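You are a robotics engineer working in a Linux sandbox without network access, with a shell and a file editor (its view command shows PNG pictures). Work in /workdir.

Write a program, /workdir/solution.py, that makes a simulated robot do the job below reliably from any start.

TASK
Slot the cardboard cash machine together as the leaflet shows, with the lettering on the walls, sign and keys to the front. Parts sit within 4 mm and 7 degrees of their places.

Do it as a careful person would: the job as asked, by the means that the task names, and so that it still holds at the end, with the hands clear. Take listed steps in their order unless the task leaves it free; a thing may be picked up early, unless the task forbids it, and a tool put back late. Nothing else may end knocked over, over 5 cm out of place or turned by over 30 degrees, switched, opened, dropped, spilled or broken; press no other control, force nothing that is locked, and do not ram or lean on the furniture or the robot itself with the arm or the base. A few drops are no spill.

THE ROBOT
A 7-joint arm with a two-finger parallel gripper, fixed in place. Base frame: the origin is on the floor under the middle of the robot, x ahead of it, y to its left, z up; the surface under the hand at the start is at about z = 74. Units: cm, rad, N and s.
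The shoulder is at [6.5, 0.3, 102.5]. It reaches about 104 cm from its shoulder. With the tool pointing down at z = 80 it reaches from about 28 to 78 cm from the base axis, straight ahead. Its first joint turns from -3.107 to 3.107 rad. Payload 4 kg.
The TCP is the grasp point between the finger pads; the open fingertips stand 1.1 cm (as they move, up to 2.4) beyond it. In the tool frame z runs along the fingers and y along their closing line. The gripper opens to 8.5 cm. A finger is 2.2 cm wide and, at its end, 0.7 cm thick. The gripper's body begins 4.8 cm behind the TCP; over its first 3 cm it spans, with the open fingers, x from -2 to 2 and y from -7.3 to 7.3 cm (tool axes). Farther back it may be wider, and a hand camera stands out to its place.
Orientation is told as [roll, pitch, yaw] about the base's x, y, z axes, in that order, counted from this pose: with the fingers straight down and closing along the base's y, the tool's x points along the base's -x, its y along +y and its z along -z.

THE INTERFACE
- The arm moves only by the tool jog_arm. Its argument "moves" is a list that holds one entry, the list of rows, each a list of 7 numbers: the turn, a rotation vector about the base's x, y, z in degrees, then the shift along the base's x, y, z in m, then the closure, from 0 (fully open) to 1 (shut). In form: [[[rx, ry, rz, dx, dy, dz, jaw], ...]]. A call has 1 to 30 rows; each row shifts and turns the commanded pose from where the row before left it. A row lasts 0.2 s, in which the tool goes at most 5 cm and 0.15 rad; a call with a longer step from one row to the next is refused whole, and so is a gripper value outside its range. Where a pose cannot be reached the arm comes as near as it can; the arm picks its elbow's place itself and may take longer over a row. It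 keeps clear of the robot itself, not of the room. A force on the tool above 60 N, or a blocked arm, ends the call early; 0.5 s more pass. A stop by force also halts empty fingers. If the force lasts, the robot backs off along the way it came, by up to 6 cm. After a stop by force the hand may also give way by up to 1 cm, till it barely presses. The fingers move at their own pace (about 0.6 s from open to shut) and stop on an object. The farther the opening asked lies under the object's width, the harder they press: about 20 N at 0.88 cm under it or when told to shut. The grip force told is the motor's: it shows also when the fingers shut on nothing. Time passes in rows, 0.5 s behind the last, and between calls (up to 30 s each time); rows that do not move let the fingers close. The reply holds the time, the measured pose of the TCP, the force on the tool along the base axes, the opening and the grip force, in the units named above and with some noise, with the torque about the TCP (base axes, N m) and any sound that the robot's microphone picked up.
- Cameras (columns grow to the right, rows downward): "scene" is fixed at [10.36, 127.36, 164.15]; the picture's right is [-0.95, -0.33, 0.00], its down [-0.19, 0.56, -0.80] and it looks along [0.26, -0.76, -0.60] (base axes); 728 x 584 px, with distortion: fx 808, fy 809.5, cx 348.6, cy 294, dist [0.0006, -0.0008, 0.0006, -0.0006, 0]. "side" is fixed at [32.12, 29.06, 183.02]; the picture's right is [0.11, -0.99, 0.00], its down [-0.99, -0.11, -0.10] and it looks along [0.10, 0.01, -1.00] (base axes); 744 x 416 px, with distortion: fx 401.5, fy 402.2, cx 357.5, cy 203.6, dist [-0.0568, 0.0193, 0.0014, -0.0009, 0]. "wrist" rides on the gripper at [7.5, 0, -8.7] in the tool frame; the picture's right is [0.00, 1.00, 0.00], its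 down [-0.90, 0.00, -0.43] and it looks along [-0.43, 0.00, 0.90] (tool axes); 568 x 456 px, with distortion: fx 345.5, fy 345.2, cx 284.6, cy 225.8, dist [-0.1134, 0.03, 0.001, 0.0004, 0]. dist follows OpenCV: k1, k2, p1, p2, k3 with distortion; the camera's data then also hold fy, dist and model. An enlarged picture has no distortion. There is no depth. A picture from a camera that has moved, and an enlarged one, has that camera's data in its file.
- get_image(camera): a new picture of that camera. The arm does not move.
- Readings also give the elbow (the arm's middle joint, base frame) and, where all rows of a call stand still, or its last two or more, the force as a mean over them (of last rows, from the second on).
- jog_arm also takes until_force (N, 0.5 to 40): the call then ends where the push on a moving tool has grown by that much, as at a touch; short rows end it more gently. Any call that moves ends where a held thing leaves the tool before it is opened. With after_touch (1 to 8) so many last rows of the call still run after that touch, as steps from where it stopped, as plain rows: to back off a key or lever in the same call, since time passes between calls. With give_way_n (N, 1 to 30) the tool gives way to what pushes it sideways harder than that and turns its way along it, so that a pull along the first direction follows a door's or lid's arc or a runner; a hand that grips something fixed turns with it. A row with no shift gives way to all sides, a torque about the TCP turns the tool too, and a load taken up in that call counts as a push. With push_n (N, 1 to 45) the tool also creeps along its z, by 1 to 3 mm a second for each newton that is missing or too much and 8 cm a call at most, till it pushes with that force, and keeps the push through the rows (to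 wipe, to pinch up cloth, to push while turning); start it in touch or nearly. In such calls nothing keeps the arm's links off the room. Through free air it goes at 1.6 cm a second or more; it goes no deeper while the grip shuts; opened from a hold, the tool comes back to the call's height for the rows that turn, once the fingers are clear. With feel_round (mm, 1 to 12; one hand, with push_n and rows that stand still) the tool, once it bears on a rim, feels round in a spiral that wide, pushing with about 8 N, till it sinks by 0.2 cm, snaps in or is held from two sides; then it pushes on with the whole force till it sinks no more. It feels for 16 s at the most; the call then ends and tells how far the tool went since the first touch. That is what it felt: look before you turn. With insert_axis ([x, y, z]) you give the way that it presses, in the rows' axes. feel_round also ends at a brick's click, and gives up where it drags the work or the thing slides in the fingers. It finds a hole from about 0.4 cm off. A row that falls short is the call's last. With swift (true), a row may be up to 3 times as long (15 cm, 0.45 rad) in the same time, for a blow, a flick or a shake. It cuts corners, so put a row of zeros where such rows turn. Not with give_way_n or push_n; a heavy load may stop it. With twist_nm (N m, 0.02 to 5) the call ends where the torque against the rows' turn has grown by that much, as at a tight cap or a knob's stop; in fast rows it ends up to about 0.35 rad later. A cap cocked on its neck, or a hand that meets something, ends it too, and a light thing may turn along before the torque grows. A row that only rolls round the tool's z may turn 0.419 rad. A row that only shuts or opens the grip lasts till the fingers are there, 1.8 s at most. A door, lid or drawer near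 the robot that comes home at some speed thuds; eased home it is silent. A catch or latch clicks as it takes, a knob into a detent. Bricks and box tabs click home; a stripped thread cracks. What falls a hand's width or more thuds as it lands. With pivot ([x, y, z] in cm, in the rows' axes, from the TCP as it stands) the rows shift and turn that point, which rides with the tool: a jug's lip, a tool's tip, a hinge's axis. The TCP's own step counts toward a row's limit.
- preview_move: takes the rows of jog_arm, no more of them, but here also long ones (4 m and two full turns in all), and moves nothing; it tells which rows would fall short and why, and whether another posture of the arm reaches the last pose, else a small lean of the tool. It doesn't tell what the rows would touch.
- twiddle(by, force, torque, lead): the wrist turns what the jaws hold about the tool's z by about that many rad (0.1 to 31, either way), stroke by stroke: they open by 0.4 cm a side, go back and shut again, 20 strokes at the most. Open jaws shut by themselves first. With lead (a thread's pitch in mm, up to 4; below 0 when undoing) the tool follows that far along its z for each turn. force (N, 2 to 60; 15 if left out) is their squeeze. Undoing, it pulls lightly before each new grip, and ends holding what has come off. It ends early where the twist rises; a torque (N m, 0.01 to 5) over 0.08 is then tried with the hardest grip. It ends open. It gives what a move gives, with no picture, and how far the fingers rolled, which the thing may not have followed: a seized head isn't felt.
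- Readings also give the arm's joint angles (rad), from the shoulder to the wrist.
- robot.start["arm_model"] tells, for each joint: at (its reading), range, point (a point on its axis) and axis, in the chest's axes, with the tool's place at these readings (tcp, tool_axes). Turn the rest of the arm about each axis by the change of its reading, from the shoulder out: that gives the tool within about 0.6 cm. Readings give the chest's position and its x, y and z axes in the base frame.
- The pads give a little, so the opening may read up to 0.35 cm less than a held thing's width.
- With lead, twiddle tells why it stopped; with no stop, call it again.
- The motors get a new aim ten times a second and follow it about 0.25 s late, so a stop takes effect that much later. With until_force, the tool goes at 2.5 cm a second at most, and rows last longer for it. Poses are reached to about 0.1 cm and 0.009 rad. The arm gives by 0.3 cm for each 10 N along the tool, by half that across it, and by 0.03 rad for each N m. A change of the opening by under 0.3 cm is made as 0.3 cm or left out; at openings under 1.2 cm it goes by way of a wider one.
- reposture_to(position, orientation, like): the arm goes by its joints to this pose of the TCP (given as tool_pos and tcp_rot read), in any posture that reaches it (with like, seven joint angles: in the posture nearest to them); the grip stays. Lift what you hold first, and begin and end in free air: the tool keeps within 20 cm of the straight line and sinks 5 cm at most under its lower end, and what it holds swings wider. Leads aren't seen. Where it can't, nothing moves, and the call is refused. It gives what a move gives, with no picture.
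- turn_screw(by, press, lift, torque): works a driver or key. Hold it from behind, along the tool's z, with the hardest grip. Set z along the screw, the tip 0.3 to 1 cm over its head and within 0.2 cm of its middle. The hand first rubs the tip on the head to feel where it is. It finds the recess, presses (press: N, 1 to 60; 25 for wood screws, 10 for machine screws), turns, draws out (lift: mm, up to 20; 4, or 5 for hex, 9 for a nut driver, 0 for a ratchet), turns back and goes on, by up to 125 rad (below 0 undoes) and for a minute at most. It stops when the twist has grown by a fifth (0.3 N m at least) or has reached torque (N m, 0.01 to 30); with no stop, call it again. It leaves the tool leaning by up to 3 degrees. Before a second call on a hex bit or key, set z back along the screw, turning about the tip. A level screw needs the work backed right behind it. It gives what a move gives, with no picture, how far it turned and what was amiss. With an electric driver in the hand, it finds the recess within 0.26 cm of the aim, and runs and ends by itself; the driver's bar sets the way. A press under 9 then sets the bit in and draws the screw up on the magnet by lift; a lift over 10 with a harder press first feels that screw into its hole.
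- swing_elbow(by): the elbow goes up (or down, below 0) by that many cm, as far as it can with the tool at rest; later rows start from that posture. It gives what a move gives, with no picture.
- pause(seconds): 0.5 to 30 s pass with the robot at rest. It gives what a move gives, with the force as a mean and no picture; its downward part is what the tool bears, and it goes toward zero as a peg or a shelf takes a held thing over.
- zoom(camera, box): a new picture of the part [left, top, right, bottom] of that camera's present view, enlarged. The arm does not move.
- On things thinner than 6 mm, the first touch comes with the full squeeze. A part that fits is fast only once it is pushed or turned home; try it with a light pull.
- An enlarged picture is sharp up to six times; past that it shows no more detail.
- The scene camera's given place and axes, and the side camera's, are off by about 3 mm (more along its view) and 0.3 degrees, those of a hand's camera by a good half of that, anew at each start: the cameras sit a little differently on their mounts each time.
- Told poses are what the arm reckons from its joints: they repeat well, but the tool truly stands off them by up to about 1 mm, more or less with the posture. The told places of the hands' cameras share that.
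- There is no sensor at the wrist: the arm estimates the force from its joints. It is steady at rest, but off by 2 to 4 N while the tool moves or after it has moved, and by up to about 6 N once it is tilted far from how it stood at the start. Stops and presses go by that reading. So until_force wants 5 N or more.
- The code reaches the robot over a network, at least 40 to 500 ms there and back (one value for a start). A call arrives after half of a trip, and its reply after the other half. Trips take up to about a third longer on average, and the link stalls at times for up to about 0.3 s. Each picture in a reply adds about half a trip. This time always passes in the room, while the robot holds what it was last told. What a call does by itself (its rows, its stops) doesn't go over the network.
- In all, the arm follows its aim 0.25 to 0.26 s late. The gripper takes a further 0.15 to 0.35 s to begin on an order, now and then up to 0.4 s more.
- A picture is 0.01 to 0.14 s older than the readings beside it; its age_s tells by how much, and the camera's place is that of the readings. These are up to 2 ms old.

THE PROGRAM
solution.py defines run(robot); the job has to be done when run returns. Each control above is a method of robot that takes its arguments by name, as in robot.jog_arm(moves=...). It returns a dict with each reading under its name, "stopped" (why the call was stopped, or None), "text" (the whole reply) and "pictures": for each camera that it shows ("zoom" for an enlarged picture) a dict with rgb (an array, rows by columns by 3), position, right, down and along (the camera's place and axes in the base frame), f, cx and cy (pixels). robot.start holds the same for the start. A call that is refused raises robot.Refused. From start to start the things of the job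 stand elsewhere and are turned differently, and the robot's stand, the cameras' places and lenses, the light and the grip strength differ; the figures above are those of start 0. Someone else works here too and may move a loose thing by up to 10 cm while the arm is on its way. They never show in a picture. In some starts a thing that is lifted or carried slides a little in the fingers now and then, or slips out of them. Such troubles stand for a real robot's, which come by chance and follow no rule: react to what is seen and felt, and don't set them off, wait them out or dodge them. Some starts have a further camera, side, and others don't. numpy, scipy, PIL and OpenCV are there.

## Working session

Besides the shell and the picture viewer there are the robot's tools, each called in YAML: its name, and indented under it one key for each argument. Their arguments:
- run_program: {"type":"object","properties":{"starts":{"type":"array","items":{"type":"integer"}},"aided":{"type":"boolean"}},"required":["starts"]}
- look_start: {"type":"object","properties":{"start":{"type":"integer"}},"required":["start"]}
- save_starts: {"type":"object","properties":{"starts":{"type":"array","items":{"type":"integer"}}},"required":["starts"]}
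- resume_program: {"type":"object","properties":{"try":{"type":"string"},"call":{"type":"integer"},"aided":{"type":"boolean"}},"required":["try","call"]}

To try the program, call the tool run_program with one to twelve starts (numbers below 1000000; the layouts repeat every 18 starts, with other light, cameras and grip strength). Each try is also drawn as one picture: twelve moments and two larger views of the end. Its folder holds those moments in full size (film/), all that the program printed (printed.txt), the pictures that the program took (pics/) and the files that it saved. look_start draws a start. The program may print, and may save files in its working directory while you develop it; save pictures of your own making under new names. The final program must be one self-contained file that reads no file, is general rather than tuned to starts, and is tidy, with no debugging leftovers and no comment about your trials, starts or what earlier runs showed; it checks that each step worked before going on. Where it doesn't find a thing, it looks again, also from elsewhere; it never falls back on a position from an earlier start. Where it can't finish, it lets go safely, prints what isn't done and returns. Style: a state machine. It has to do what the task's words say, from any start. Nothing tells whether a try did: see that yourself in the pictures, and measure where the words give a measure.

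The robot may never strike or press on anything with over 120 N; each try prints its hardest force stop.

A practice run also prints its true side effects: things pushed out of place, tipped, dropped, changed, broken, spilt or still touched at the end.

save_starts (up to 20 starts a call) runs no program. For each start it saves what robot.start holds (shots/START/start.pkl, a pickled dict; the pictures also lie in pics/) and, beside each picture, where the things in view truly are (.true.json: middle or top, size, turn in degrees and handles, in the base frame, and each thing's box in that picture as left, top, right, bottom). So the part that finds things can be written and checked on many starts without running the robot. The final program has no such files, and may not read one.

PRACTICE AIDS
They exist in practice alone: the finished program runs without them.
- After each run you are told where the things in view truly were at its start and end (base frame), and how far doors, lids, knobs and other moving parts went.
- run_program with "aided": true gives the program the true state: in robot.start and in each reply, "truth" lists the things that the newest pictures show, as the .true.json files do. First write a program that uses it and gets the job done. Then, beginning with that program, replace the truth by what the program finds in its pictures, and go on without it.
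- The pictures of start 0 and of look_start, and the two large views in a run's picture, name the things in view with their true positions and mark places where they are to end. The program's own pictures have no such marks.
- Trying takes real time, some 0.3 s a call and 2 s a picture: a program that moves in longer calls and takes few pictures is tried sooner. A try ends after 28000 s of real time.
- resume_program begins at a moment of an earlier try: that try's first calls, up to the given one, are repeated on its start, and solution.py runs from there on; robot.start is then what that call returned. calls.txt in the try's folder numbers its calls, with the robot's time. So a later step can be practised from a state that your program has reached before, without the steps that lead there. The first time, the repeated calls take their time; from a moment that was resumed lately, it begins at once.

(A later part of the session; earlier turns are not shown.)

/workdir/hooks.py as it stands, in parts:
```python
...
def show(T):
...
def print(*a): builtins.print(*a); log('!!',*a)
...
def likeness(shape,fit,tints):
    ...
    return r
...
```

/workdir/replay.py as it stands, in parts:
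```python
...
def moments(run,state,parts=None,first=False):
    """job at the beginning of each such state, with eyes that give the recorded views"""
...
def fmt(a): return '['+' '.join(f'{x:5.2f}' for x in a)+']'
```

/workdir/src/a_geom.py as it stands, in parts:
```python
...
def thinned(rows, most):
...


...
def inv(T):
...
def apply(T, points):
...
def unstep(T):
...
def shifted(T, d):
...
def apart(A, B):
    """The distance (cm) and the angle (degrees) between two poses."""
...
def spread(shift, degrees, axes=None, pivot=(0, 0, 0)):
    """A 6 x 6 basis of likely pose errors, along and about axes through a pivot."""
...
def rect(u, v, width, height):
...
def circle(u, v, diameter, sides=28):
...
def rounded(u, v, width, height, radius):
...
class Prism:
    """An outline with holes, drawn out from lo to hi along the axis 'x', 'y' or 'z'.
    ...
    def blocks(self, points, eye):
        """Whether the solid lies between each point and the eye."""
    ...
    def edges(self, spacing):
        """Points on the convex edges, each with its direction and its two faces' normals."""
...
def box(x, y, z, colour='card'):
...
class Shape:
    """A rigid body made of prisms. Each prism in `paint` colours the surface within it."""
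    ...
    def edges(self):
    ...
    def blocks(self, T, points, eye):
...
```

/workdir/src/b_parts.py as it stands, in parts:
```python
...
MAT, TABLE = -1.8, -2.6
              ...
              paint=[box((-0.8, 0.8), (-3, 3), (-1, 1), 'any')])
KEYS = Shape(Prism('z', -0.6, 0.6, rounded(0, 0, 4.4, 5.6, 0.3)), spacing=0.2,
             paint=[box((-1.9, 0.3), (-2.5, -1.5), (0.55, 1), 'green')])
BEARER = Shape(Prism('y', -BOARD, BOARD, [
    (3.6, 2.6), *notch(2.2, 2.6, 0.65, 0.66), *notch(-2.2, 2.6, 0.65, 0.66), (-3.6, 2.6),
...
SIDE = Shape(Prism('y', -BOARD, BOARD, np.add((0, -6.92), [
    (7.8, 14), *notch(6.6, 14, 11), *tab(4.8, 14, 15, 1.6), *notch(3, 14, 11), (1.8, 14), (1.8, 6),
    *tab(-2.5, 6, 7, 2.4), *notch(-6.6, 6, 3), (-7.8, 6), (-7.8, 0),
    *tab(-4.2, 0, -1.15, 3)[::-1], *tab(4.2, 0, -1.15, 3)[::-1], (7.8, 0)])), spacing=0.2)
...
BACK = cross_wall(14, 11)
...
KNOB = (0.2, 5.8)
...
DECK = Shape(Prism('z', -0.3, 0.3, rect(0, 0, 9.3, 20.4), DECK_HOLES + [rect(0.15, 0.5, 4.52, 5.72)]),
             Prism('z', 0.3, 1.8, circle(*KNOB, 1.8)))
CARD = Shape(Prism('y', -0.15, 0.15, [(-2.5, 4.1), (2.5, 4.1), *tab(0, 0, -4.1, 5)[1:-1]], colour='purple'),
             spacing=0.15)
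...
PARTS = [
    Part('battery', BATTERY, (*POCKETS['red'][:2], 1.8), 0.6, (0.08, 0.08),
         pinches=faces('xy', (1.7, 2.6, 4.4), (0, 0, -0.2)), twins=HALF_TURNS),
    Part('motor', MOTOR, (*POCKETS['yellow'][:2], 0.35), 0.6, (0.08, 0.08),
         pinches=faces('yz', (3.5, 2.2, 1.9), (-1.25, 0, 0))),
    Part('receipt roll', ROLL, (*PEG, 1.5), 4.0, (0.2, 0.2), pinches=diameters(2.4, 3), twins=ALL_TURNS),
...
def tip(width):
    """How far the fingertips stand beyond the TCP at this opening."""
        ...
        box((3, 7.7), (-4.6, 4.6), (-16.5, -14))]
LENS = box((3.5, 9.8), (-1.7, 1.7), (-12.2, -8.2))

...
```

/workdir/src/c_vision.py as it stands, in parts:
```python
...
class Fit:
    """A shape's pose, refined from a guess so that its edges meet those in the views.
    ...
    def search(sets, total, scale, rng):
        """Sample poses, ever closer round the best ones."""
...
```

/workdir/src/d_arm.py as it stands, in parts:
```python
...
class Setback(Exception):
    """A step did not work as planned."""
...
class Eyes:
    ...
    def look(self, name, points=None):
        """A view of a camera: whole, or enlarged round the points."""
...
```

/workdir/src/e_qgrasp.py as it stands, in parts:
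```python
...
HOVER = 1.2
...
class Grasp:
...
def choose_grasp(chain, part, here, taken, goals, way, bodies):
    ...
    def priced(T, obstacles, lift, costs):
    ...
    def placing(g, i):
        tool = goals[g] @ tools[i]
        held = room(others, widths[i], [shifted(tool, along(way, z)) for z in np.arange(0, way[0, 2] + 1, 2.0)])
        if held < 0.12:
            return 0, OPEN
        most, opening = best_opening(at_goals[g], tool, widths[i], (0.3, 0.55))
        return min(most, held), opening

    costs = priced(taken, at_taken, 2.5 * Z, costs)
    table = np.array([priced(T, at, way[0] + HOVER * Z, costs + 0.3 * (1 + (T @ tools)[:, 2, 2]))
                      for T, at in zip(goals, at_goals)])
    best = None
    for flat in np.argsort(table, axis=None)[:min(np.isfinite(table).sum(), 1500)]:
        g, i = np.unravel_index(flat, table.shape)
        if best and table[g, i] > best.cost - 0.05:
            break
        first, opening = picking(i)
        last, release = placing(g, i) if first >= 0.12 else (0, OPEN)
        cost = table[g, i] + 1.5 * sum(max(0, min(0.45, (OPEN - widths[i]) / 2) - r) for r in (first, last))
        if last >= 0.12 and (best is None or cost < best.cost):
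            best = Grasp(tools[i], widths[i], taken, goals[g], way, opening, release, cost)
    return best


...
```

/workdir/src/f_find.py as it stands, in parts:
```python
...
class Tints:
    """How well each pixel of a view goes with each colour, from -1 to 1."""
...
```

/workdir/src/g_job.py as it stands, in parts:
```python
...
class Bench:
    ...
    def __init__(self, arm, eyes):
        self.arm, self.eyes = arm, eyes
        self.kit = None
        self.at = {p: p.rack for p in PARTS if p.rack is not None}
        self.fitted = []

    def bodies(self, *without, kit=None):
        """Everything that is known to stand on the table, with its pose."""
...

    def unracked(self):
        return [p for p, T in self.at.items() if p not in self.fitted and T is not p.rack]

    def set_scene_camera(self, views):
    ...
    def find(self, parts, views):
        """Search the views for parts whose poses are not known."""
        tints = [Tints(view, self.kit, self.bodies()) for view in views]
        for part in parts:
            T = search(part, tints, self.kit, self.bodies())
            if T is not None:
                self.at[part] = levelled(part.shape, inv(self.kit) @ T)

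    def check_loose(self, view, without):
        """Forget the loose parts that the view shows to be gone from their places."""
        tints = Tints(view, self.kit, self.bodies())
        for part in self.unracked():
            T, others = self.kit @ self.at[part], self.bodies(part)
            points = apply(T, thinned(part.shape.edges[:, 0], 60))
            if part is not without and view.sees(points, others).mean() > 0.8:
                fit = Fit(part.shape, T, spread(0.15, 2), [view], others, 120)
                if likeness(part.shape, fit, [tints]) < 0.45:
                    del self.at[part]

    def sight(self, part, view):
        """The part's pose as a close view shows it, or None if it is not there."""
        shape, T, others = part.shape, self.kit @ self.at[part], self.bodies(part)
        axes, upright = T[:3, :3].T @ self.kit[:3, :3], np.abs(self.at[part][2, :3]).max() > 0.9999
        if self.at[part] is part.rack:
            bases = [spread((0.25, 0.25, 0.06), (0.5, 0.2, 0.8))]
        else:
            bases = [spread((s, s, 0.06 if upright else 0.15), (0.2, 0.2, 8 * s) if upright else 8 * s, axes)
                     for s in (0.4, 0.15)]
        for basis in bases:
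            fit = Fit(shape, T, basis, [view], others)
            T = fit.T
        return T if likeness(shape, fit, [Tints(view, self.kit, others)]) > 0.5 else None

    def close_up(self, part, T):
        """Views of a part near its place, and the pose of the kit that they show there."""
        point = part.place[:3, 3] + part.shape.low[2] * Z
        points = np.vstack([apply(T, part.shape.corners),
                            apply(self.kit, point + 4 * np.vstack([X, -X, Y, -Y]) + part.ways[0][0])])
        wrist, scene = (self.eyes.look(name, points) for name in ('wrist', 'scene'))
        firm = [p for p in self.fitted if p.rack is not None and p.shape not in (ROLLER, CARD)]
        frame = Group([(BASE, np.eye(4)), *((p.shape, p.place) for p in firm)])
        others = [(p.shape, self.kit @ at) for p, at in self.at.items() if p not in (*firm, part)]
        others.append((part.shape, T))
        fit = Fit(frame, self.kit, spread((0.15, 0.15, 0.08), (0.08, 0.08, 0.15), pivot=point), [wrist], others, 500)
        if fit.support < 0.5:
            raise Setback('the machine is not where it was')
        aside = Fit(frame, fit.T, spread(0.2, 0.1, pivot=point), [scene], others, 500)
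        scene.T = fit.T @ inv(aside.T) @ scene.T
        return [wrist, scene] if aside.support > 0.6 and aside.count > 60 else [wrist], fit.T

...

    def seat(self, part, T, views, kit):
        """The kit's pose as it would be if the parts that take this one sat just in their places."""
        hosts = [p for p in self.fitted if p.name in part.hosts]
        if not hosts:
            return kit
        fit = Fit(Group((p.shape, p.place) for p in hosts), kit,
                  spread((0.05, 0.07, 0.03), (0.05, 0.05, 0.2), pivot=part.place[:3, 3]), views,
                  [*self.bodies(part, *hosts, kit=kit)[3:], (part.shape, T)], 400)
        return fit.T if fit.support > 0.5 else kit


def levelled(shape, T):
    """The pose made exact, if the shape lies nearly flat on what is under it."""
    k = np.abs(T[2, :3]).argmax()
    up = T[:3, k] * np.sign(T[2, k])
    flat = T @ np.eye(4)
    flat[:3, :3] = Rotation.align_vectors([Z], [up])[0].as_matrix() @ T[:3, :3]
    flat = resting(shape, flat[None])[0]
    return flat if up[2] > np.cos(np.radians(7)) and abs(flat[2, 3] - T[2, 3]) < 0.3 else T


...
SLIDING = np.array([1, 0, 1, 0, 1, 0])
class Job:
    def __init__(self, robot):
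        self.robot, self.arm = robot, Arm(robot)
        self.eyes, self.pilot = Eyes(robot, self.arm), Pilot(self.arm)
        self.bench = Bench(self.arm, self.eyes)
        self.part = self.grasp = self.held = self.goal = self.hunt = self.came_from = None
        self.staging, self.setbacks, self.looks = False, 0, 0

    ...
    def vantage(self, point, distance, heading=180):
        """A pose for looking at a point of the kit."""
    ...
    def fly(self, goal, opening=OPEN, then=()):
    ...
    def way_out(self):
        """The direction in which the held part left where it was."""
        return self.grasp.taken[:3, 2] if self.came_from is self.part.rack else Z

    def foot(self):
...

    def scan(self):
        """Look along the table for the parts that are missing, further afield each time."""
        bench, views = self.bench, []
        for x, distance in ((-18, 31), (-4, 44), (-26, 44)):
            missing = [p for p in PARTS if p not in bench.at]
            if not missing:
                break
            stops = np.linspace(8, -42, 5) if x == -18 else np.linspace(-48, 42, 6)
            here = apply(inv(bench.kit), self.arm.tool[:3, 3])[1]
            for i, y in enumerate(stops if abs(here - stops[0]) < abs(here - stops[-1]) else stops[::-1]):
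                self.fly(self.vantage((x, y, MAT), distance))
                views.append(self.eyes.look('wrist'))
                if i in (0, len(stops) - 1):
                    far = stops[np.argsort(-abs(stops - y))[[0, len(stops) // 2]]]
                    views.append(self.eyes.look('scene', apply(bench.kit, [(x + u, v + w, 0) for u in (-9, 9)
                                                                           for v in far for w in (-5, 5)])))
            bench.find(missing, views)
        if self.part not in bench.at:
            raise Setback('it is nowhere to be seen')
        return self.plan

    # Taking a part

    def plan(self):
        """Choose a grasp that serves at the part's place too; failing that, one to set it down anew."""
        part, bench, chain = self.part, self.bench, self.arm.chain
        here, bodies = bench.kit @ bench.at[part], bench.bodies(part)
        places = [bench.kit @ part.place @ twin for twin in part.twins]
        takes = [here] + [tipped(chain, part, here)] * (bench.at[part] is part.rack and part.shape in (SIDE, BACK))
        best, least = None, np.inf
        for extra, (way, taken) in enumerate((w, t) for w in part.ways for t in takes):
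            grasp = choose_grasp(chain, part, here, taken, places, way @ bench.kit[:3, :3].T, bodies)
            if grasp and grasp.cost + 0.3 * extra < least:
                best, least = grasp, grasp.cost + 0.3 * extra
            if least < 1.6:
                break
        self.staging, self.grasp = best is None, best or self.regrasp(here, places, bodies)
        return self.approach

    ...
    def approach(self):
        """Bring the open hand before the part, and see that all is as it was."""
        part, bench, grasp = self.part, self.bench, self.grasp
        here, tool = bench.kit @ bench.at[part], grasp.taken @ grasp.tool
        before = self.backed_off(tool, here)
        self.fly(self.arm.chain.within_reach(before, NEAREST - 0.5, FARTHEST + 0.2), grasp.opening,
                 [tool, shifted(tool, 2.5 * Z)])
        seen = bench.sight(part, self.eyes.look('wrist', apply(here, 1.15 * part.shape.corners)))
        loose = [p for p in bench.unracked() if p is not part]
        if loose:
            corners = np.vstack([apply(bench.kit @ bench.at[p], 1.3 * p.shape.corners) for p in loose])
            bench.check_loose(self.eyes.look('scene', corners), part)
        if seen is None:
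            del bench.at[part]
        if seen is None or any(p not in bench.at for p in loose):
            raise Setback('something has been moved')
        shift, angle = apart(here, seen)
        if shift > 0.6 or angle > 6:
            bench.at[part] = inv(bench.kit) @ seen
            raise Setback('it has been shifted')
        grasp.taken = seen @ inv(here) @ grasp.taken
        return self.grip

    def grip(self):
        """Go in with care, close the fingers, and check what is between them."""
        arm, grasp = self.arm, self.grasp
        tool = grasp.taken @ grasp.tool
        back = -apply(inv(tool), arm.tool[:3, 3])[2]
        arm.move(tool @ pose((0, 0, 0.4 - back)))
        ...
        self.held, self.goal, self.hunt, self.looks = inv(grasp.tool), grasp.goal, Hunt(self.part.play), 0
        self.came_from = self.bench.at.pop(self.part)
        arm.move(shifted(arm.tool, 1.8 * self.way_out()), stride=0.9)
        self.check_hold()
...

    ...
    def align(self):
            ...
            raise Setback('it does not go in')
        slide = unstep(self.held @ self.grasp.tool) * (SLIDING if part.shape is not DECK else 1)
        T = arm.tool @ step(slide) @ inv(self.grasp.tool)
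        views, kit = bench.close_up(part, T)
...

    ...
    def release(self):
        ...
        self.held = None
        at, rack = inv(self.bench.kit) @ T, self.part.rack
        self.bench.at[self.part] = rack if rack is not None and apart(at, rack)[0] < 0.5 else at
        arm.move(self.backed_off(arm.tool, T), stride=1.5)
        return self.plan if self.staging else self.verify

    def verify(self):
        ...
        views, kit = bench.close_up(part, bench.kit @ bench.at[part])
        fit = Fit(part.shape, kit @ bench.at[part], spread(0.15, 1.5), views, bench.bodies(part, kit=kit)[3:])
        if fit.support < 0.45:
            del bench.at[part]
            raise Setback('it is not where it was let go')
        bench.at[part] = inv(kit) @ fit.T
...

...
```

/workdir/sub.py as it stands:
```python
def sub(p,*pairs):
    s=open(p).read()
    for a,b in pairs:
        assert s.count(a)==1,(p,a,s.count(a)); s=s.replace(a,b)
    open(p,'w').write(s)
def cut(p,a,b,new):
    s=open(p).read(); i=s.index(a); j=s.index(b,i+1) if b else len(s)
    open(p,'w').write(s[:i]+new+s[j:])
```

View /workdir/v/o.png

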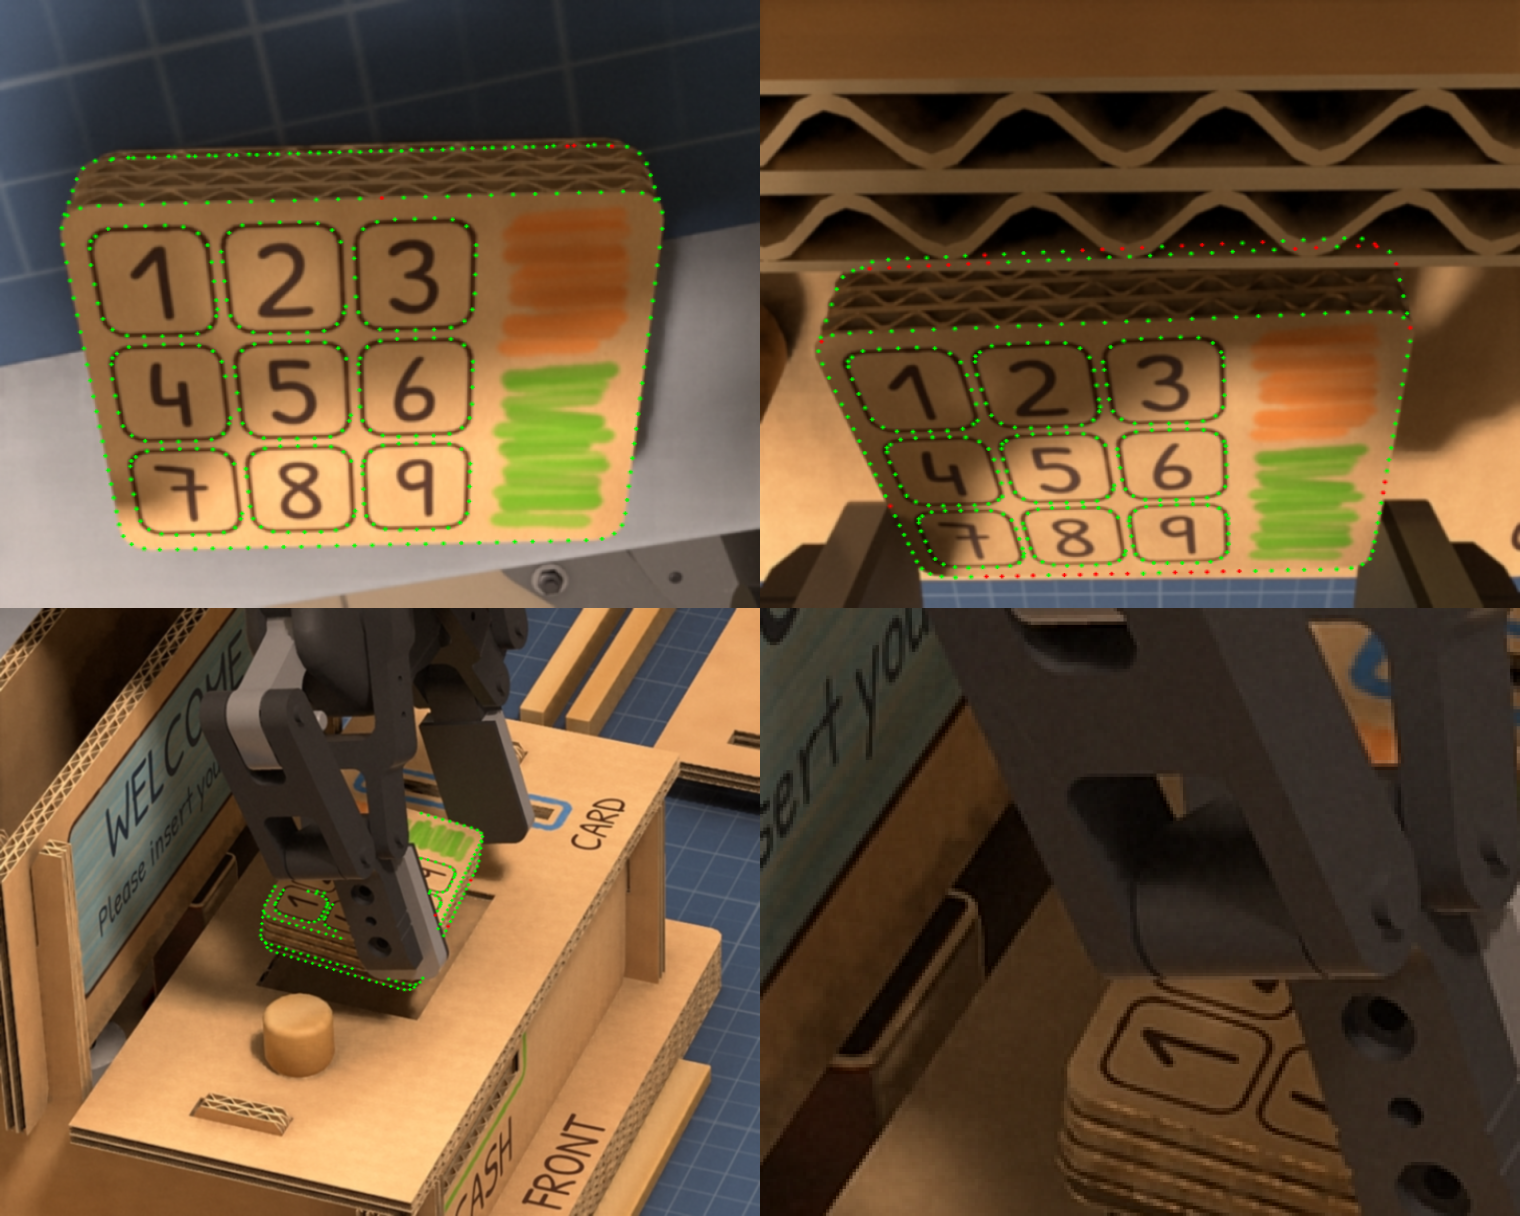

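```bash
cd /workdir && python - <<'E'
from sub import *
sub('src/b_parts.py',
('''KEYS = Shape(Prism('z', -0.6, 0.6, rounded(0, 0, 4.4, 5.6, 0.3)), spacing=0.2,
             paint=[box((-1.9, 0.3), (-2.5, -1.5), (0.55, 1), 'green')])
''','''KEYS = Shape(Prism('z', -0.3, 0.6, rounded(0, 0, 4.4, 5.6, 0.3)),
             Prism('z', -0.6, -0.28, rounded(0, 0, 4.2, 5.4, 0.3), rims=(True, False)),
             *(Prism('z', 0.6, 0.602, rounded(x, y, 1.25, 1.15, 0.3), rims=(False, True))
               for x in (-1.35, 0, 1.35) for y in (-0.5, 0.75, 2)),
             spacing=0.2, paint=[box((-1.9, 0.3), (-2.5, -1.5), (0.55, 1), 'green')])
'''),
('''             Prism('z', 0.3, 1.8, circle(*KNOB, 1.8)))
''','''             Prism('z', -0.28, 0, rect(0.15, 0.5, 4.7, 5.9), rims=(False, False)),
             Prism('z', 0.3, 1.8, circle(*KNOB, 1.8), rims=(True, False)))
'''),
('''LENS = box(''','''EYE = (7.5, 0, -8.7)
LENS = box('''))
sub('src/e_qgrasp.py',
('''    costs = priced(taken, at_taken, 2.5 * Z, costs)
''','''    def hidden(g, i):
        hover = shifted(goals[g], way[0] + HOVER * Z)
        points, eye = apply(hover, thinned(part.shape.edges[:, 0], 30)), apply(hover @ tools[i], EYE)
        return np.any([shape.blocks(T, points, eye) for shape, T in bodies], 0).mean()

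    costs = priced(taken, at_taken, 2.5 * Z, costs)
'''),
('''        if last >= 0.12 and (best is None or cost < best.cost):
''','''        cost += 2 * hidden(g, i) if last >= 0.12 else np.inf
        if cost < (best.cost if best else np.inf):
'''))
p='src/g_job.py'
sub(p,
('''        self.fitted = []

''','''        self.fitted, self.lost = [], {}

'''),
('''    def unracked(self):
        return [p for p, T in self.at.items() if p not in self.fitted and T is not p.rack]
''','''    def loose(self):
        return [p for p, T in self.at.items() if p not in self.fitted and not in_rack(p, T)]

    def lose(self, part):
        self.lost[part] = self.at.pop(part)
'''),
('''        """Search the views for parts whose poses are not known."""
        tints = [Tints(view, self.kit, self.bodies()) for view in views]
        for part in parts:
            T = search(part, tints, self.kit, self.bodies())
            if T is not None:
                self.at[part] = levelled(part.shape, inv(self.kit) @ T)
''','''        """Search the views for parts whose poses are not known, first where they last were."""
        tints = [Tints(view, self.kit, self.bodies()) for view in views]
        for part in parts:
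            T = self.sight(part, self.lost[part], tints) if part in self.lost else None
            if T is None:
                T = search(part, tints, self.kit, self.bodies())
            if T is not None:
                self.at[part] = levelled(part.shape, inv(self.kit) @ T)
                self.lost.pop(part, None)
'''),
('for part in self.unracked():','for part in self.loose():'),
('''                    del self.at[part]

''','''                    self.lose(part)

'''))
cut(p,'    def sight(self','    def close_up','''    def sight(self, part, at, tints):
        """The pose of a part that was last seen at a pose of the kit's frame, or None if it is not there."""
        shape, T, views = part.shape, self.kit @ at, [t.view for t in tints]
        if in_rack(part, at):
            lean = 0.4 + 3 * np.abs(np.cross(Z, shape.prisms[0].axes[2]))
            bases = [spread((0.25, 0.25, 0.06), lean + 0.4 * Z, pivot=shape.low[2] * Z)]
        else:
            level = np.abs(at[2, :3]).max() > 0.9999
            bases = [spread((s, s, 0.06 if level else 0.15), (0.2, 0.2, 8 * s) if level else 8 * s, at[:3, :3].T)
                     for s in (0.4, 0.15)]
        for basis in bases:
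            fit = Fit.best(shape, T, basis, views, self.bodies(part))
            T = fit.T
        return T if (likeness(shape, fit, tints) if part.rack is None else fit.support - 0.1) > 0.5 else None

''')
cut(p,'''        if fit.support < 0.5:
            raise Setback('the machine''','    def seat(','''        kit = fit.T if fit.support > 0.5 else self.kit
        aside = Fit(frame, kit, spread(0.2, 0.1, pivot=point), [scene], others, 500)
        scene.T = kit @ inv(aside.T) @ scene.T
        if max(fit.support, aside.support) < 0.5:
            raise Setback('the machine is not where it was')
        return [wrist, scene] if aside.support > 0.6 and aside.count > 60 else [wrist], kit

    def in_hand(self, part, T, views, kit):
        """The fit of a held part that was at the pose T. The pads set a thin part square, but not a wide one."""
        tool, bodies = inv(T) @ self.arm.tool, self.bodies(kit=kit)[3:]
        axes, middle = tool[:3, :3], apply(tool, (0, 0, tip(self.arm.width) - 0.8))

        def fitted(guess, shift, degrees):
            twist = 0.6 * degrees if self.arm.width > 1 else 0.15
            basis = spread((shift, 0.025, shift), (twist, degrees, twist), axes, middle)
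            return Fit.best(part.shape, guess, basis, views, bodies)

        best = fitted(T, 0.08, 0.8)
        for shift, degrees in ((0.35, 4), (1.0, 12)):
            slid = fitted(fitted(T, shift, degrees).T, 0.08, 0.8)
            best = slid if slid.merit > best.merit + 0.03 else best
            if best.support > 0.8:
                break
        return best

''')
sub(p,
('''def levelled(shape, T):''','''def in_rack(part, T):
    return part.rack is not None and np.less(apart(part.rack, T), (1.5, 12)).all()


def levelled(shape, T):'''),
('self.goal = self.hunt = self.came_from = None','self.goal = self.hunt = None'),
('''        return self.grasp.taken[:3, 2] if self.came_from is self.part.rack else Z
''','''        up = self.grasp.taken[:3, 2]
        return up if up[2] > 0.975 else Z
'''),
('''        self.came_from = self.bench.at.pop(self.part)
''','''        del self.bench.at[self.part]
'''),
('(bench.at[part] is part.rack and part.shape in (SIDE, BACK))','(in_rack(part, bench.at[part]) and part.shape in (SIDE, BACK))'),
('''        slide = unstep(self.held @ self.grasp.tool) * (SLIDING if part.shape is not DECK else 1)
''','''        slide = unstep(self.held @ self.grasp.tool) * (SLIDING if self.grasp.width < 1 else 1)
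'''),
('''        at, rack = inv(self.bench.kit) @ T, self.part.rack
        self.bench.at[self.part] = rack if rack is not None and apart(at, rack)[0] < 0.5 else at
''','''        self.bench.at[self.part] = inv(self.bench.kit) @ T
'''),
('''        fit = Fit(part.shape, kit @ bench.at[part], spread(0.15, 1.5), views, bench.bodies(part, kit=kit)[3:])
        if fit.support < 0.45:
            del bench.at[part]
''','''        fit = Fit.best(part.shape, kit @ bench.at[part], spread(0.15, 1.5), views, bench.bodies(part, kit=kit)[3:])
        if fit.support < 0.45:
            bench.lose(part)
'''))
cut(p,'    def scan(self)','    # Taking a part','''    def scan(self):
        """Look for the missing parts: round where they last were, then along the table, ever further afield."""
        bench, views = self.bench, []
        rows = [(T[0, 3], T[1, 3] + np.array([-7, 7]), 33) for T in bench.lost.values()]
        rows += [(-18, np.linspace(8, -42, 5), 31), *((x, np.linspace(-48, 42, 6), 44) for x in (-4, -26))]
        for x, stops, distance in rows:
            missing = [p for p in PARTS if p not in bench.at]
            if not missing:
                break
            here = apply(inv(bench.kit), self.arm.tool[:3, 3])[1]
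            for i, y in enumerate(stops if abs(here - stops[0]) < abs(here - stops[-1]) else stops[::-1]):
                self.fly(self.vantage((x, y, MAT), distance))
                views.append(self.eyes.look('wrist'))
                if i in (0, len(stops) - 1):
                    far = stops[np.argsort(-abs(stops - y))[[0, len(stops) // 2]]]
                    views.append(self.eyes.look('scene', apply(bench.kit, [(x + u, v + w, 0) for u in (-9, 9)
                                                                           for v in far for w in (-5, 5)])))
            bench.find(missing, views)
        if self.part not in bench.at:
            raise Setback('it is nowhere to be seen')
        return self.plan

''')
cut(p,"        seen = bench.sight(part, self.eyes","        shift, angle = apart(here, seen)",'''        view = self.eyes.look('wrist', apply(here, 1.15 * part.shape.corners))
        seen = bench.sight(part, bench.at[part], [Tints(view, bench.kit, bench.bodies(part))])
        loose = [p for p in bench.loose() if p is not part]
        if loose:
            corners = np.vstack([apply(bench.kit @ bench.at[p], 1.3 * p.shape.corners) for p in loose])
            bench.check_loose(self.eyes.look('scene', corners), part)
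        if seen is None:
            bench.lose(part)
        gone = [p.name for p in (part, *loose) if p not in bench.at]
        if gone:
            raise Setback(f'the {gone[0]} is not where it was')
''')
E
cat > t19.py <<'E'
from replay import *
_f=Fit.best.__func__; LAST=[None]
def best(cls,*a):
    LAST[0]=_f(cls,*a); return LAST[0]
Fit.best=classmethod(best)
for r in sys.argv[1:]:
  for j in moments(r,'approach',first=True):
    b=j.bench; p=j.part; t=time.time(); T=b.sight(p,b.at[p],[Tints(j.views[0],b.kit,b.bodies(p))]); f=LAST[0]
    old=[o for o in j.old if o['calls']==[j.views[0].call]][-1]
    print(r[4:],j.views[0].call,p.name[:10].ljust(10),T is not None,fmt(show(inv(b.kit@b.at[p])@f.T)),f'{f.support:.2f}/{f.merit:.2f}',f.count,'| old',fmt(show(inv(b.kit@b.at[p])@old['T'])),f"{old['support']:.2f}")
E
python t19.py 014_start0 014_start5 014_start9
```

```text
start0 32 battery    True [ 0.12  0.00 -0.09 -0.08  0.20  1.41] 0.94/0.64 139 | old [ 0.12  0.00 -0.09 -0.08  0.20  1.41] 0.94
start0 64 motor      True [-0.02 -0.06  0.03  0.10 -0.19 -0.02] 0.85/0.51 162 | old [-0.02 -0.06  0.03  0.10 -0.19 -0.02] 0.85
start0 102 receipt ro True [-0.15  0.12 -0.12  0.03 -0.19  0.25] 1.00/0.73 114 | old [-0.15  0.12 -0.12  0.02 -0.19  0.52] 1.00
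start0 123 card sleev True [-0.05 -0.06  0.07  0.39 -0.02  0.35] 0.97/0.67 166 | old [-0.05 -0.06  0.07  0.41 -0.02  0.34] 0.98
start0 183 right bear True [ 0.02 -0.07  0.01  1.34 -0.21  0.04] 0.90/0.59 196 | old [ 0.01 -0.09 -0.02  0.78 -0.11  0.59] 0.90
start0 213 left beare True [ 0.05 -0.09  0.12 -0.40  0.16  0.52] 0.97/0.61 150 | old [ 0.05 -0.08  0.11 -0.17  0.06  0.59] 0.95
start0 242 back rolle True [ 0.06 -0.05 -0.08  0.67  0.02  0.04] 0.89/0.58 254 | old [ 0.06 -0.06 -0.08  0.23  0.00  0.04] 0.93
start0 262 front roll True [ 0.04 -0.05 -0.02  0.83  0.00  0.02] 0.92/0.59 252 | old [ 0.04 -0.07 -0.05  0.50 -0.00  0.02] 0.94
start0 282 money      True [ 0.08 -0.03 -0.02 -0.07  0.20 -0.16] 1.00/0.72 184 | old [ 0.08 -0.03 -0.02 -0.07  0.20 -0.16] 1.00
start0 301 right side True [ 0.08 -0.07  0.05  0.18 -0.15  0.12] 0.97/0.65 207 | old [ 0.08 -0.08  0.04 -0.10 -0.14 -0.02] 0.97
start0 353 left side  True [ 0.05  0.04  0.04 -0.50  0.04 -0.27] 0.99/0.70 211 | old [ 0.06  0.04  0.03 -0.48  0.03 -0.30] 0.97
start0 372 front wall True [ 0.18  0.05  0.03  0.07 -2.52 -0.20] 1.00/0.73 109 | old [ 0.07  0.05 -0.01  0.10  0.00 -0.15] 0.99
start0 394 back wall  True [ 0.06 -0.08 -0.00  0.13  0.40 -0.18] 1.00/0.71 130 | old [ 0.11  0.26 -0.02  0.26  0.01 -0.18] 1.00
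start0 416 screen     True [ 0.01 -0.02  0.04 -0.09  0.97 -0.08] 1.00/0.70 149 | old [ 0.08 -0.06  0.00 -0.17  0.00 -0.08] 1.00
start0 436 deck       True [ 0.18 -0.09  0.07  0.06 -0.31  0.11] 0.96/0.73 260 | old [ 0.18 -0.10  0.08  0.10 -0.16  0.14] 0.89
start0 542 card       True [ 0.08  0.01 -0.01  6.91  0.12 -0.12] 0.96/0.67 174 | old [-0.23 -0.50  0.00 -0.80 -0.02  1.73] 0.83
start0 590 key block  True [-0.24 -0.05  0.08 -0.04  1.05  1.58] 1.00/0.70 260 | old [-0.28 -0.06  0.17 -1.24  4.55  2.23] 0.72
start0 653 roof       True [ 0.05  0.02  0.09  0.25  0.02  0.02] 1.00/0.78 223 | old [ 0.05  0.02  0.09  0.26  0.01  0.02] 1.00
start0 671 sign       True [ 0.17 -0.02  0.06 -0.28  1.44  0.05] 0.96/0.73 99 | old [ 0.23 -0.02  0.05 -0.34  0.01  0.06] 0.94
start5 31 battery    True [-0.03 -0.12 -0.05 -0.19 -0.02  1.96] 0.95/0.63 143 | old [-0.03 -0.12 -0.05 -0.19 -0.01  1.97] 0.93
start5 53 motor      True [ 0.02  0.05  0.02 -0.09  0.62 -0.44] 0.96/0.64 148 | old [ 0.02  0.05  0.02 -0.10  0.62 -0.43] 0.96
start5 72 receipt ro True [ 0.00  0.08 -0.10  0.08 -0.08  2.02] 0.94/0.66 106 | old [ 0.00  0.08 -0.10  0.07 -0.09  1.95] 0.92
start5 95 card sleev True [-0.02  0.13  0.07  0.34 -0.02  0.33] 0.97/0.68 163 | old [-0.02  0.13  0.06  0.34 -0.02  0.34] 0.98
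start5 156 right bear True [ 0.09 -0.04  0.02  0.12 -0.26 -0.09] 0.94/0.68 161 | old [ 0.09 -0.04  0.02  0.08 -0.12 -0.08] 0.94
start5 176 left beare True [ 0.12  0.01  0.07  0.12  0.27  0.58] 0.95/0.65 150 | old [ 0.13  0.01  0.06  0.16  0.07  0.60] 0.95
start5 199 back rolle True [ 0.08  0.06 -0.06  0.47  0.02  0.04] 0.96/0.62 251 | old [ 0.08  0.05 -0.08  0.21  0.00  0.05] 0.95
start9 32 battery    True [-0.01  0.06 -0.05  0.27  0.01  0.37] 0.92/0.64 128 | old [-0.01  0.04 -0.06  0.16  0.02  0.14] 0.93
start9 143 motor      True [-0.02  0.05  0.00 -0.12  0.41  0.02] 0.98/0.65 146 | old [-0.02  0.05  0.00 -0.12  0.42  0.02] 0.98
start9 163 receipt ro True [-0.07 -0.07 -0.12  0.15  0.05 -0.46] 1.00/0.74 107 | old [-0.07 -0.07 -0.12  0.15  0.05 -0.48] 0.99
start9 185 card sleev True [-0.02  0.03  0.01 -0.05  0.01  0.22] 0.95/0.76 182 | old [-0.02  0.03  0.01 -0.05  0.01  0.22] 0.95
start9 316 right bear True [-0.18 -0.07  0.01 -0.13 -0.25 -0.01] 0.91/0.65 196 | old [ 0.11 -0.05 -0.01  0.18 -0.01  0.24] 0.93
start9 346 left beare True [ 0.14 -0.05  0.07 -1.52  0.22  0.10] 0.93/0.65 148 | old [ 0.13 -0.03  0.04  0.29 -0.03 -0.01] 0.94
start9 390 back rolle True [ 0.05  0.07 -0.01  0.65 -0.00  0.00] 0.96/0.63 249 | old [ 0.05  0.05 -0.03  0.40 -0.00 -0.00] 0.97
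start9 410 front roll True [ 0.05  0.06 -0.06  0.61 -0.00  0.07] 0.94/0.65 250 | old [ 0.05  0.04 -0.08  0.39  0.00  0.06] 0.94
start9 432 money      True [ 0.01  0.06 -0.01 -0.13  0.12 -0.04] 1.00/0.76 184 | old [ 0.01  0.06 -0.01 -0.13  0.12 -0.04] 1.00
start9 452 right side True [ 0.13  0.01  0.11  0.79  0.20  0.47] 0.98/0.67 228 | old [ 0.12  0.01  0.08  0.67  0.10  0.36] 0.97
```

```bash
cd /workdir && python - <<'E'
from sub import *
sub('src/g_job.py',('''            lean = 0.4 + 3 * np.abs(np.cross(Z, shape.prisms[0].axes[2]))
            bases = [spread((0.25, 0.25, 0.06), lean + 0.4 * Z, pivot=shape.low[2] * Z)]''',
'''            lean = (4 if shape is CARD else 0.6) * np.abs(np.cross(Z, shape.prisms[0].axes[2]))
            bases = [spread((0.18, 0.18, 0.06), lean + (0.3, 0.3, 0.7), pivot=shape.low[2] * Z)]'''))
E
cat > t20.py <<'E'
from replay import *
for r in sys.argv[1:]:
  for j in moments(r,'align',first=True):
    b=j.bench; p=j.part; t=time.time(); T=j.arm.tool@inv(j.grasp.tool)
    views,kit=b.close_up(p,T); f=b.in_hand(p,T,views,kit); seat=b.seat(p,f.T,views,kit)
    w=b.in_hand(p,T,views[:1],kit)
    print(r[4:],j.views[0].call,p.name[:10].ljust(10),len(views),fmt(show(inv(T)@f.T)),f'{f.support:.2f}/{f.merit:.2f}','| wrist',fmt((w.T-f.T)[:3,3]),f'{w.support:.2f}','| seat',fmt(apply(seat,p.place[:3,3])-apply(b.kit,p.place[:3,3])),f'{time.time()-t:.0f}s')
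E
python t20.py 014_start0 014_start3 014_start9
```

```text
start0 43 battery    2 [-0.04 -0.08  0.09 -0.25 -0.52 -0.76] 0.92/0.60 | wrist [-0.00  0.15 -0.15] 0.92 | seat [-0.06 -0.01 -0.00] 1s
start0 73 motor      2 [-0.00  0.03  0.07  0.29  0.24 -0.24] 0.93/0.54 | wrist [-0.03 -0.00 -0.02] 0.85 | seat [ 0.03 -0.05  0.11] 2s
start0 111 receipt ro 2 [ 0.04  0.01  0.17 -0.02 -0.59  0.21] 0.92/0.56 | wrist [-0.06  0.01 -0.07] 0.98 | seat [-0.03 -0.06 -0.02] 1s
start0 132 card sleev 2 [-0.04  0.03  0.02  0.04  0.26 -0.05] 0.91/0.54 | wrist [-0.00 -0.01  0.11] 0.94 | seat [ 0.08 -0.07  0.10] 2s
start0 192 right bear 2 [ 0.03 -0.00 -0.01  0.08  0.05  0.00] 0.92/0.58 | wrist [-0.09 -0.00  0.06] 0.89 | seat [ 0.07 -0.04 -0.01] 2s
start0 222 left beare 2 [-0.05  0.04 -0.07  0.07  0.04  0.06] 0.90/0.52 | wrist [-0.08 -0.01 -0.44] 0.90 | seat [ 0.08 -0.09  0.02] 2s
start0 251 back rolle 2 [-0.03  0.12  0.12 -0.10  0.12 -0.22] 0.93/0.51 | wrist [-0.01 -0.14 -0.18] 0.90 | seat [ 0.19 -0.08  0.01] 2s
start0 271 front roll 2 [-0.01  0.17  0.07 -0.59  0.06 -0.36] 0.87/0.47 | wrist [-0.01 -0.12 -0.14] 0.91 | seat [ 0.23 -0.03  0.03] 2s
start0 291 money      2 [-0.05 -0.11  0.08  0.19 -0.13  0.20] 0.98/0.60 | wrist [-0.02  0.01 -0.01] 0.99 | seat [ 0.08  0.01  0.09] 2s
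start0 310 right side 2 [-0.04 -0.02 -0.13  0.14 -0.01  0.10] 0.97/0.59 | wrist [-0.00  0.01  0.16] 0.90 | seat [ 0.09 -0.02  0.00] 2s
start0 362 left side  2 [-0.01 -0.05 -0.03  0.13 -0.03  0.06] 0.95/0.62 | wrist [-0.02  0.00  0.06] 0.89 | seat [ 0.16 -0.01  0.02] 2s
start0 381 front wall 2 [-0.02  0.08 -0.01 -0.16  0.64 -0.19] 0.96/0.65 | wrist [ 0.03 -0.06  0.08] 0.97 | seat [ 0.18 -0.06  0.03] 2s
start0 403 back wall  2 [-0.05 -0.39 -0.24 -0.07  0.42 -0.11] 0.95/0.63 | wrist [ 0.06  0.48  0.07] 0.99 | seat [ 0.06 -0.08 -0.11] 2s
start0 425 screen     2 [-0.02  0.25  0.03  0.44  0.27 -0.13] 0.98/0.63 | wrist [ 0.02 -0.10 -0.30] 0.99 | seat [ 0.19 -0.06  0.03] 2s
start0 445 deck       2 [-0.07  0.02  0.00  0.13  0.37 -0.23] 0.98/0.75 | wrist [-0.00 -0.00 -0.01] 0.97 | seat [ 0.19 -0.20  0.07] 2s
start0 598 key block  2 [ 0.09  0.12  0.02 -1.91 -8.99  4.39] 0.94/0.59 | wrist [ 0.06  0.01  0.06] 0.90 | seat [ 0.12 -0.19  0.01] 3s
start0 661 roof       2 [-0.05 -0.10 -0.23 -0.62 -1.33 -0.04] 0.93/0.65 | wrist [ 0.01  0.20  0.24] 0.94 | seat [ 0.09 -0.02 -0.06] 2s
start3 40 battery    2 [-0.03 -0.18  0.04 -0.44  0.45 -0.49] 0.91/0.57 | wrist [-0.02 -0.15 -0.12] 0.91 | seat [-0.02 -0.17 -0.05] 1s
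start3 77 motor      2 [ 0.17  0.03 -0.13  0.02 -0.82 -0.52] 0.97/0.56 | wrist [-0.22  0.01  0.13] 0.95 | seat [ 0.12 -0.05  0.08] 2s
start3 143 receipt ro 2 [ 0.02  0.03  0.16  0.04 -0.68 -0.02] 0.99/0.68 | wrist [-0.01  0.06 -0.08] 0.98 | seat [ 0.04  0.11 -0.01] 1s
start3 166 card sleev 2 [-0.22  0.00  0.11  0.24 -0.26 -0.25] 0.95/0.53 | wrist [-0.10 -0.01 -0.20] 0.92 | seat [ 0.03  0.06  0.12] 2s
start3 218 right bear 2 [ 0.14 -0.02  0.03 -0.12  0.05 -0.41] 0.95/0.65 | wrist [-0.15  0.00 -0.08] 0.88 | seat [-0.04  0.07 -0.05] 2s
start3 263 left beare 2 [ 0.24 -0.05 -0.04 -0.22  0.08 -0.15] 0.95/0.59 | wrist [-0.09  0.00 -0.11] 0.93 | seat [-0.06  0.05 -0.00] 2s
start3 302 back rolle 2 [ 0.02  0.07  0.14  0.10 -0.08 -0.13] 0.93/0.51 | wrist [ 0.00 -0.17 -0.23] 0.92 | seat [-0.07 -0.05  0.00] 2s
start3 323 front roll 2 [ 0.03  0.08  0.17 -0.22 -0.00  0.06] 0.93/0.49 | wrist [-0.01 -0.14 -0.19] 0.90 | seat [-0.08 -0.07  0.05] 2s
start3 343 money      2 [ 0.02  0.16 -0.48 -2.06 -0.25  0.12] 0.98/0.63 | wrist [-0.01 -0.01  0.03] 1.00 | seat [-0.00  0.08  0.01] 2s
start3 363 right side 2 [ 0.16  0.01  0.18 -0.49  0.25 -0.14] 0.94/0.63 | wrist [-0.01  0.02 -0.23] 0.91 | seat [-0.07  0.09  0.09] 2s
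start3 408 left side  2 [ 0.19  0.00  0.02 -0.38  0.14 -0.11] 0.96/0.62 | wrist [-0.08 -0.00 -0.06] 0.93 | seat [-0.02  0.08 -0.05] 2s
start3 478 front wall 2 [ 0.03 -0.21  0.02 -0.52  0.16 -0.02] 0.99/0.70 | wrist [-0.03  0.14 -0.57] 1.00 | seat [-0.08 -0.05  0.05] 2s
start3 499 back wall  2 [ 0.03  0.10  0.05 -0.36  0.06 -0.06] 0.99/0.73 | wrist [-0.03 -0.41 -0.42] 0.99 | seat [-0.16 -0.08  0.00] 2s
start3 562 screen     2 [-0.04 -0.45  0.01 -0.53  0.61  0.15] 0.98/0.73 | wrist [ 0.05  0.43 -0.01] 0.98 | seat [-0.01 -0.06  0.00] 2s
start9 41 battery    2 [-0.03 -0.24  0.02 -0.05 -0.22  0.05] 0.94/0.62 | wrist [-0.00 -0.15 -0.15] 0.92 | seat [-0.01  0.08 -0.03] 1s
start9 152 motor      2 [ 0.27 -0.02  0.04  0.29 -0.12 -0.27] 0.94/0.56 | wrist [-0.06  0.00  0.06] 0.93 | seat [-0.08  0.07  0.06] 2s
start9 172 receipt ro 2 [-0.16  0.08  0.05  0.05 -0.31  0.09] 0.97/0.61 | wrist [-0.00 -0.01  0.00] 0.98 | seat [ 0.06 -0.02 -0.02] 1s
start9 196 card sleev 2 [-0.05  0.01  0.11 -0.32  0.06 -0.09] 0.97/0.59 | wrist [-0.07 -0.01 -0.06] 0.96 | seat [ 0.18  0.00  0.10] 2s
start9 325 right bear 2 [-0.28  0.05 -0.02  0.30  0.28 -0.02] 0.94/0.61 | wrist [-0.01 -0.06  0.13] 0.94 | seat [ 0.12  0.06 -0.06] 2s
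start9 355 left beare 2 [-0.32 -0.01 -0.01  0.39  0.43 -0.05] 0.96/0.56 | wrist [-0.29 -0.02 -0.40] 0.91 | seat [ 0.16 -0.01  0.08] 1s
start9 399 back rolle 2 [-0.01 -0.04  0.05 -0.39  0.07 -0.11] 0.94/0.54 | wrist [-0.00 -0.07 -0.08] 0.93 | seat [ 0.19  0.05 -0.01] 2s
start9 421 front roll 2 [ 0.00 -0.02  0.12 -0.89 -0.01 -0.27] 0.84/0.49 | wrist [-0.01 -0.12 -0.11] 0.91 | seat [ 0.19  0.13  0.01] 2s
start9 441 money      2 [-0.02 -0.22 -0.00  0.43  0.62  0.03] 0.98/0.60 | wrist [-0.01 -0.04  0.05] 0.95 | seat [ 0.16 -0.03 -0.01] 2s
start9 461 right side 2 [-0.20  0.05 -0.05 -0.22  0.09 -0.18] 0.95/0.62 | wrist [ 0.07 -0.00  0.18] 0.94 | seat [ 0.20  0.04  0.06] 2s
```

```bash
cd /workdir && cat t9.py; time python t9.py 2>&1 | tail -22 | cut -c1-220
```

```text
from dev import *
import sys
res={}
for s in map(int,sys.argv[1:]):
    L,vs=runviews(f'runs/011_start{s}'); K=L['kit']; t=truth(s)
    bodies=[(sh,K) for sh in (ROOM,CUTTING_MAT,FIXTURES,BASE)]+[(p.shape,K@p.rack) for p in PARTS if p.rack is not None]
    s0=View(picture(f'runs/011_start{s}/pics/000_scene.png'))
    f=Fit(Group(racked()),K,spread(0.4,0.3,pivot=apply(inv(K),s0.eye)),[s0]+vs[8:],most=500)
    for v in vs[8:]: v.T=K@inv(f.T)@v.T
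    use=vs[5:8]+vs[9:]
    tints=[Tints(v,K,bodies) for v in use]; fits=[]; line=f'{s}'
    for n,tn in NAMES.items():
        t0=time.time(); T=search(PART[n],tints,K,bodies); t0=time.time()-t0
        if T is None: line+=f' | {n} NONE'; continue
        fit=Fit(PART[n].shape,T,spread(0.05,1),use,bodies); sc=likeness(PART[n].shape,fit,tints)
        fits.append(fit); R=fit.T[:3,:3]; res[s,n]=inv(K)@fit.T
        tt=t.get(tn,dict(centre=(0,0,0),yaw=0,tilt=0)); m=360 if n in('motor','key block') else 180
        dy=(np.degrees(np.arctan2(R[1,0],R[0,0]))-(0 if n=='motor' else 90)-tt['yaw']+m/2)%m-m/2
        line+=f" | {n[:4]} {sc:.2f} d{norm(fit.T[:3,3]-tt['centre']):.1f} y{dy*(n!='receipt roll'):.0f} t{np.degrees(np.arccos(R[2,2]))-tt['tilt']:.0f} {t0:.0f}s"
    print(line)
    montage([draw(v,fits) for v in use],3,f'v/loose{s}.png',(568,456))
pickle.dump(res,open(f'v/loose_{sys.argv[1]}.pkl','wb'))
Traceback (most recent call last):
  File "/workdir/t9.py", line 22, in <module>
    pickle.dump(res,open(f'v/loose_{sys.argv[1]}.pkl','wb'))
                                    ~~~~~~~~^^^
IndexError: list index out of range
real	0m0.361s
user	0m0.518s
sys	0m0.046s
```

```bash
cd /workdir && (python t9.py 0 1 3 7 8 10 > /tmp/a.txt & python t9.py 11 12 13 14 16 17 > /tmp/b.txt; wait); cat /tmp/a.txt /tmp/b.txt | cut -c1-220
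```

```text
0 | batt 1.00 d0.3 y1 t1 1s | moto 0.95 d0.2 y-1 t2 1s | rece 1.01 d0.2 y0 t0 1s | card 1.02 d0.2 y-1 t0 1s | mone 1.10 d0.2 y0 t0 1s | key  0.97 d0.3 y-1 t-1 1s
1 | batt 0.98 d0.3 y-78 t0 3s | moto 0.97 d0.2 y1 t1 1s | rece 0.96 d0.3 y-0 t1 1s | card 0.96 d0.1 y0 t0 1s | mone 1.14 d0.2 y0 t1 1s | key  1.10 d0.3 y-0 t2 1s
3 | batt 0.89 d0.1 y2 t1 1s | moto 1.04 d0.2 y-0 t0 1s | rece 0.96 d0.2 y-0 t1 1s | card 0.99 d0.2 y0 t0 1s | mone 0.98 d0.3 y0 t2 1s | key  1.08 d0.1 y0 t2 1s
7 | batt 0.94 d0.1 y1 t1 1s | moto 1.02 d0.2 y-1 t2 1s | rece 1.02 d0.1 y-0 t1 3s | card 1.04 d0.1 y0 t0 1s | mone 1.15 d0.2 y0 t0 1s | key  1.09 d0.2 y-2 t8 1s
8 | batt 0.88 d0.2 y-0 t1 1s | moto 1.02 d0.2 y-1 t4 1s | rece 1.04 d0.2 y-0 t-3 3s | card 0.90 d0.2 y-0 t0 1s | mone 1.09 d0.1 y-0 t1 1s | key  1.12 d0.2 y-0 t2 1s
10 | batt 0.94 d0.1 y-1 t0 1s | moto 1.03 d0.2 y-0 t-0 1s | rece 0.98 d0.2 y0 t1 1s | card 0.95 d0.2 y-0 t1 1s | mone 1.14 d0.2 y0 t0 1s | key  1.12 d0.2 y-1 t5 1s
11 | batt 0.94 d0.2 y-2 t0 1s | moto 0.98 d0.2 y-0 t1 2s | rece 0.95 d0.2 y-0 t0 1s | card 0.77 d0.2 y1 t0 2s | mone 1.05 d0.2 y0 t0 1s | key  1.11 d0.3 y0 t0 1s
12 | batt 0.94 d0.3 y-0 t0 1s | moto 1.00 d0.2 y0 t2 1s | rece 1.00 d0.2 y-0 t0 1s | card 0.90 d0.2 y0 t1 1s | mone 1.11 d0.3 y0 t-1 1s | key  1.08 d0.2 y0 t1 1s
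13 | batt 0.93 d0.3 y-4 t1 1s | moto 1.01 d0.2 y0 t0 1s | rece 0.92 d0.3 y0 t1 3s | card 0.99 d0.2 y0 t0 1s | mone 1.01 d0.2 y1 t2 1s | key  1.08 d0.3 y0 t2 1s
14 | batt 0.94 d0.1 y-0 t1 1s | moto 1.00 d0.1 y-0 t1 1s | rece 1.02 d0.1 y-0 t0 1s | card 0.91 d0.1 y-0 t0 2s | mone 1.11 d0.2 y0 t1 1s | key  1.04 d0.3 y-0 t2 1s
16 | batt 0.94 d0.1 y-1 t0 1s | moto 1.00 d0.2 y-0 t1 1s | rece 1.05 d0.1 y-0 t0 1s | card 0.99 d0.1 y-0 t0 1s | mone 1.12 d0.1 y0 t0 1s | key  1.07 d0.1 y0 t1 1s
17 | batt 0.93 d0.3 y-0 t1 1s | moto 1.05 d0.3 y-0 t0 1s | rece 0.94 d0.3 y-0 t1 1s | card 1.00 d0.3 y0 t0 1s | mone 1.13 d0.3 y-1 t1 1s | key  1.08 d0.4 y0 t3 1s
```

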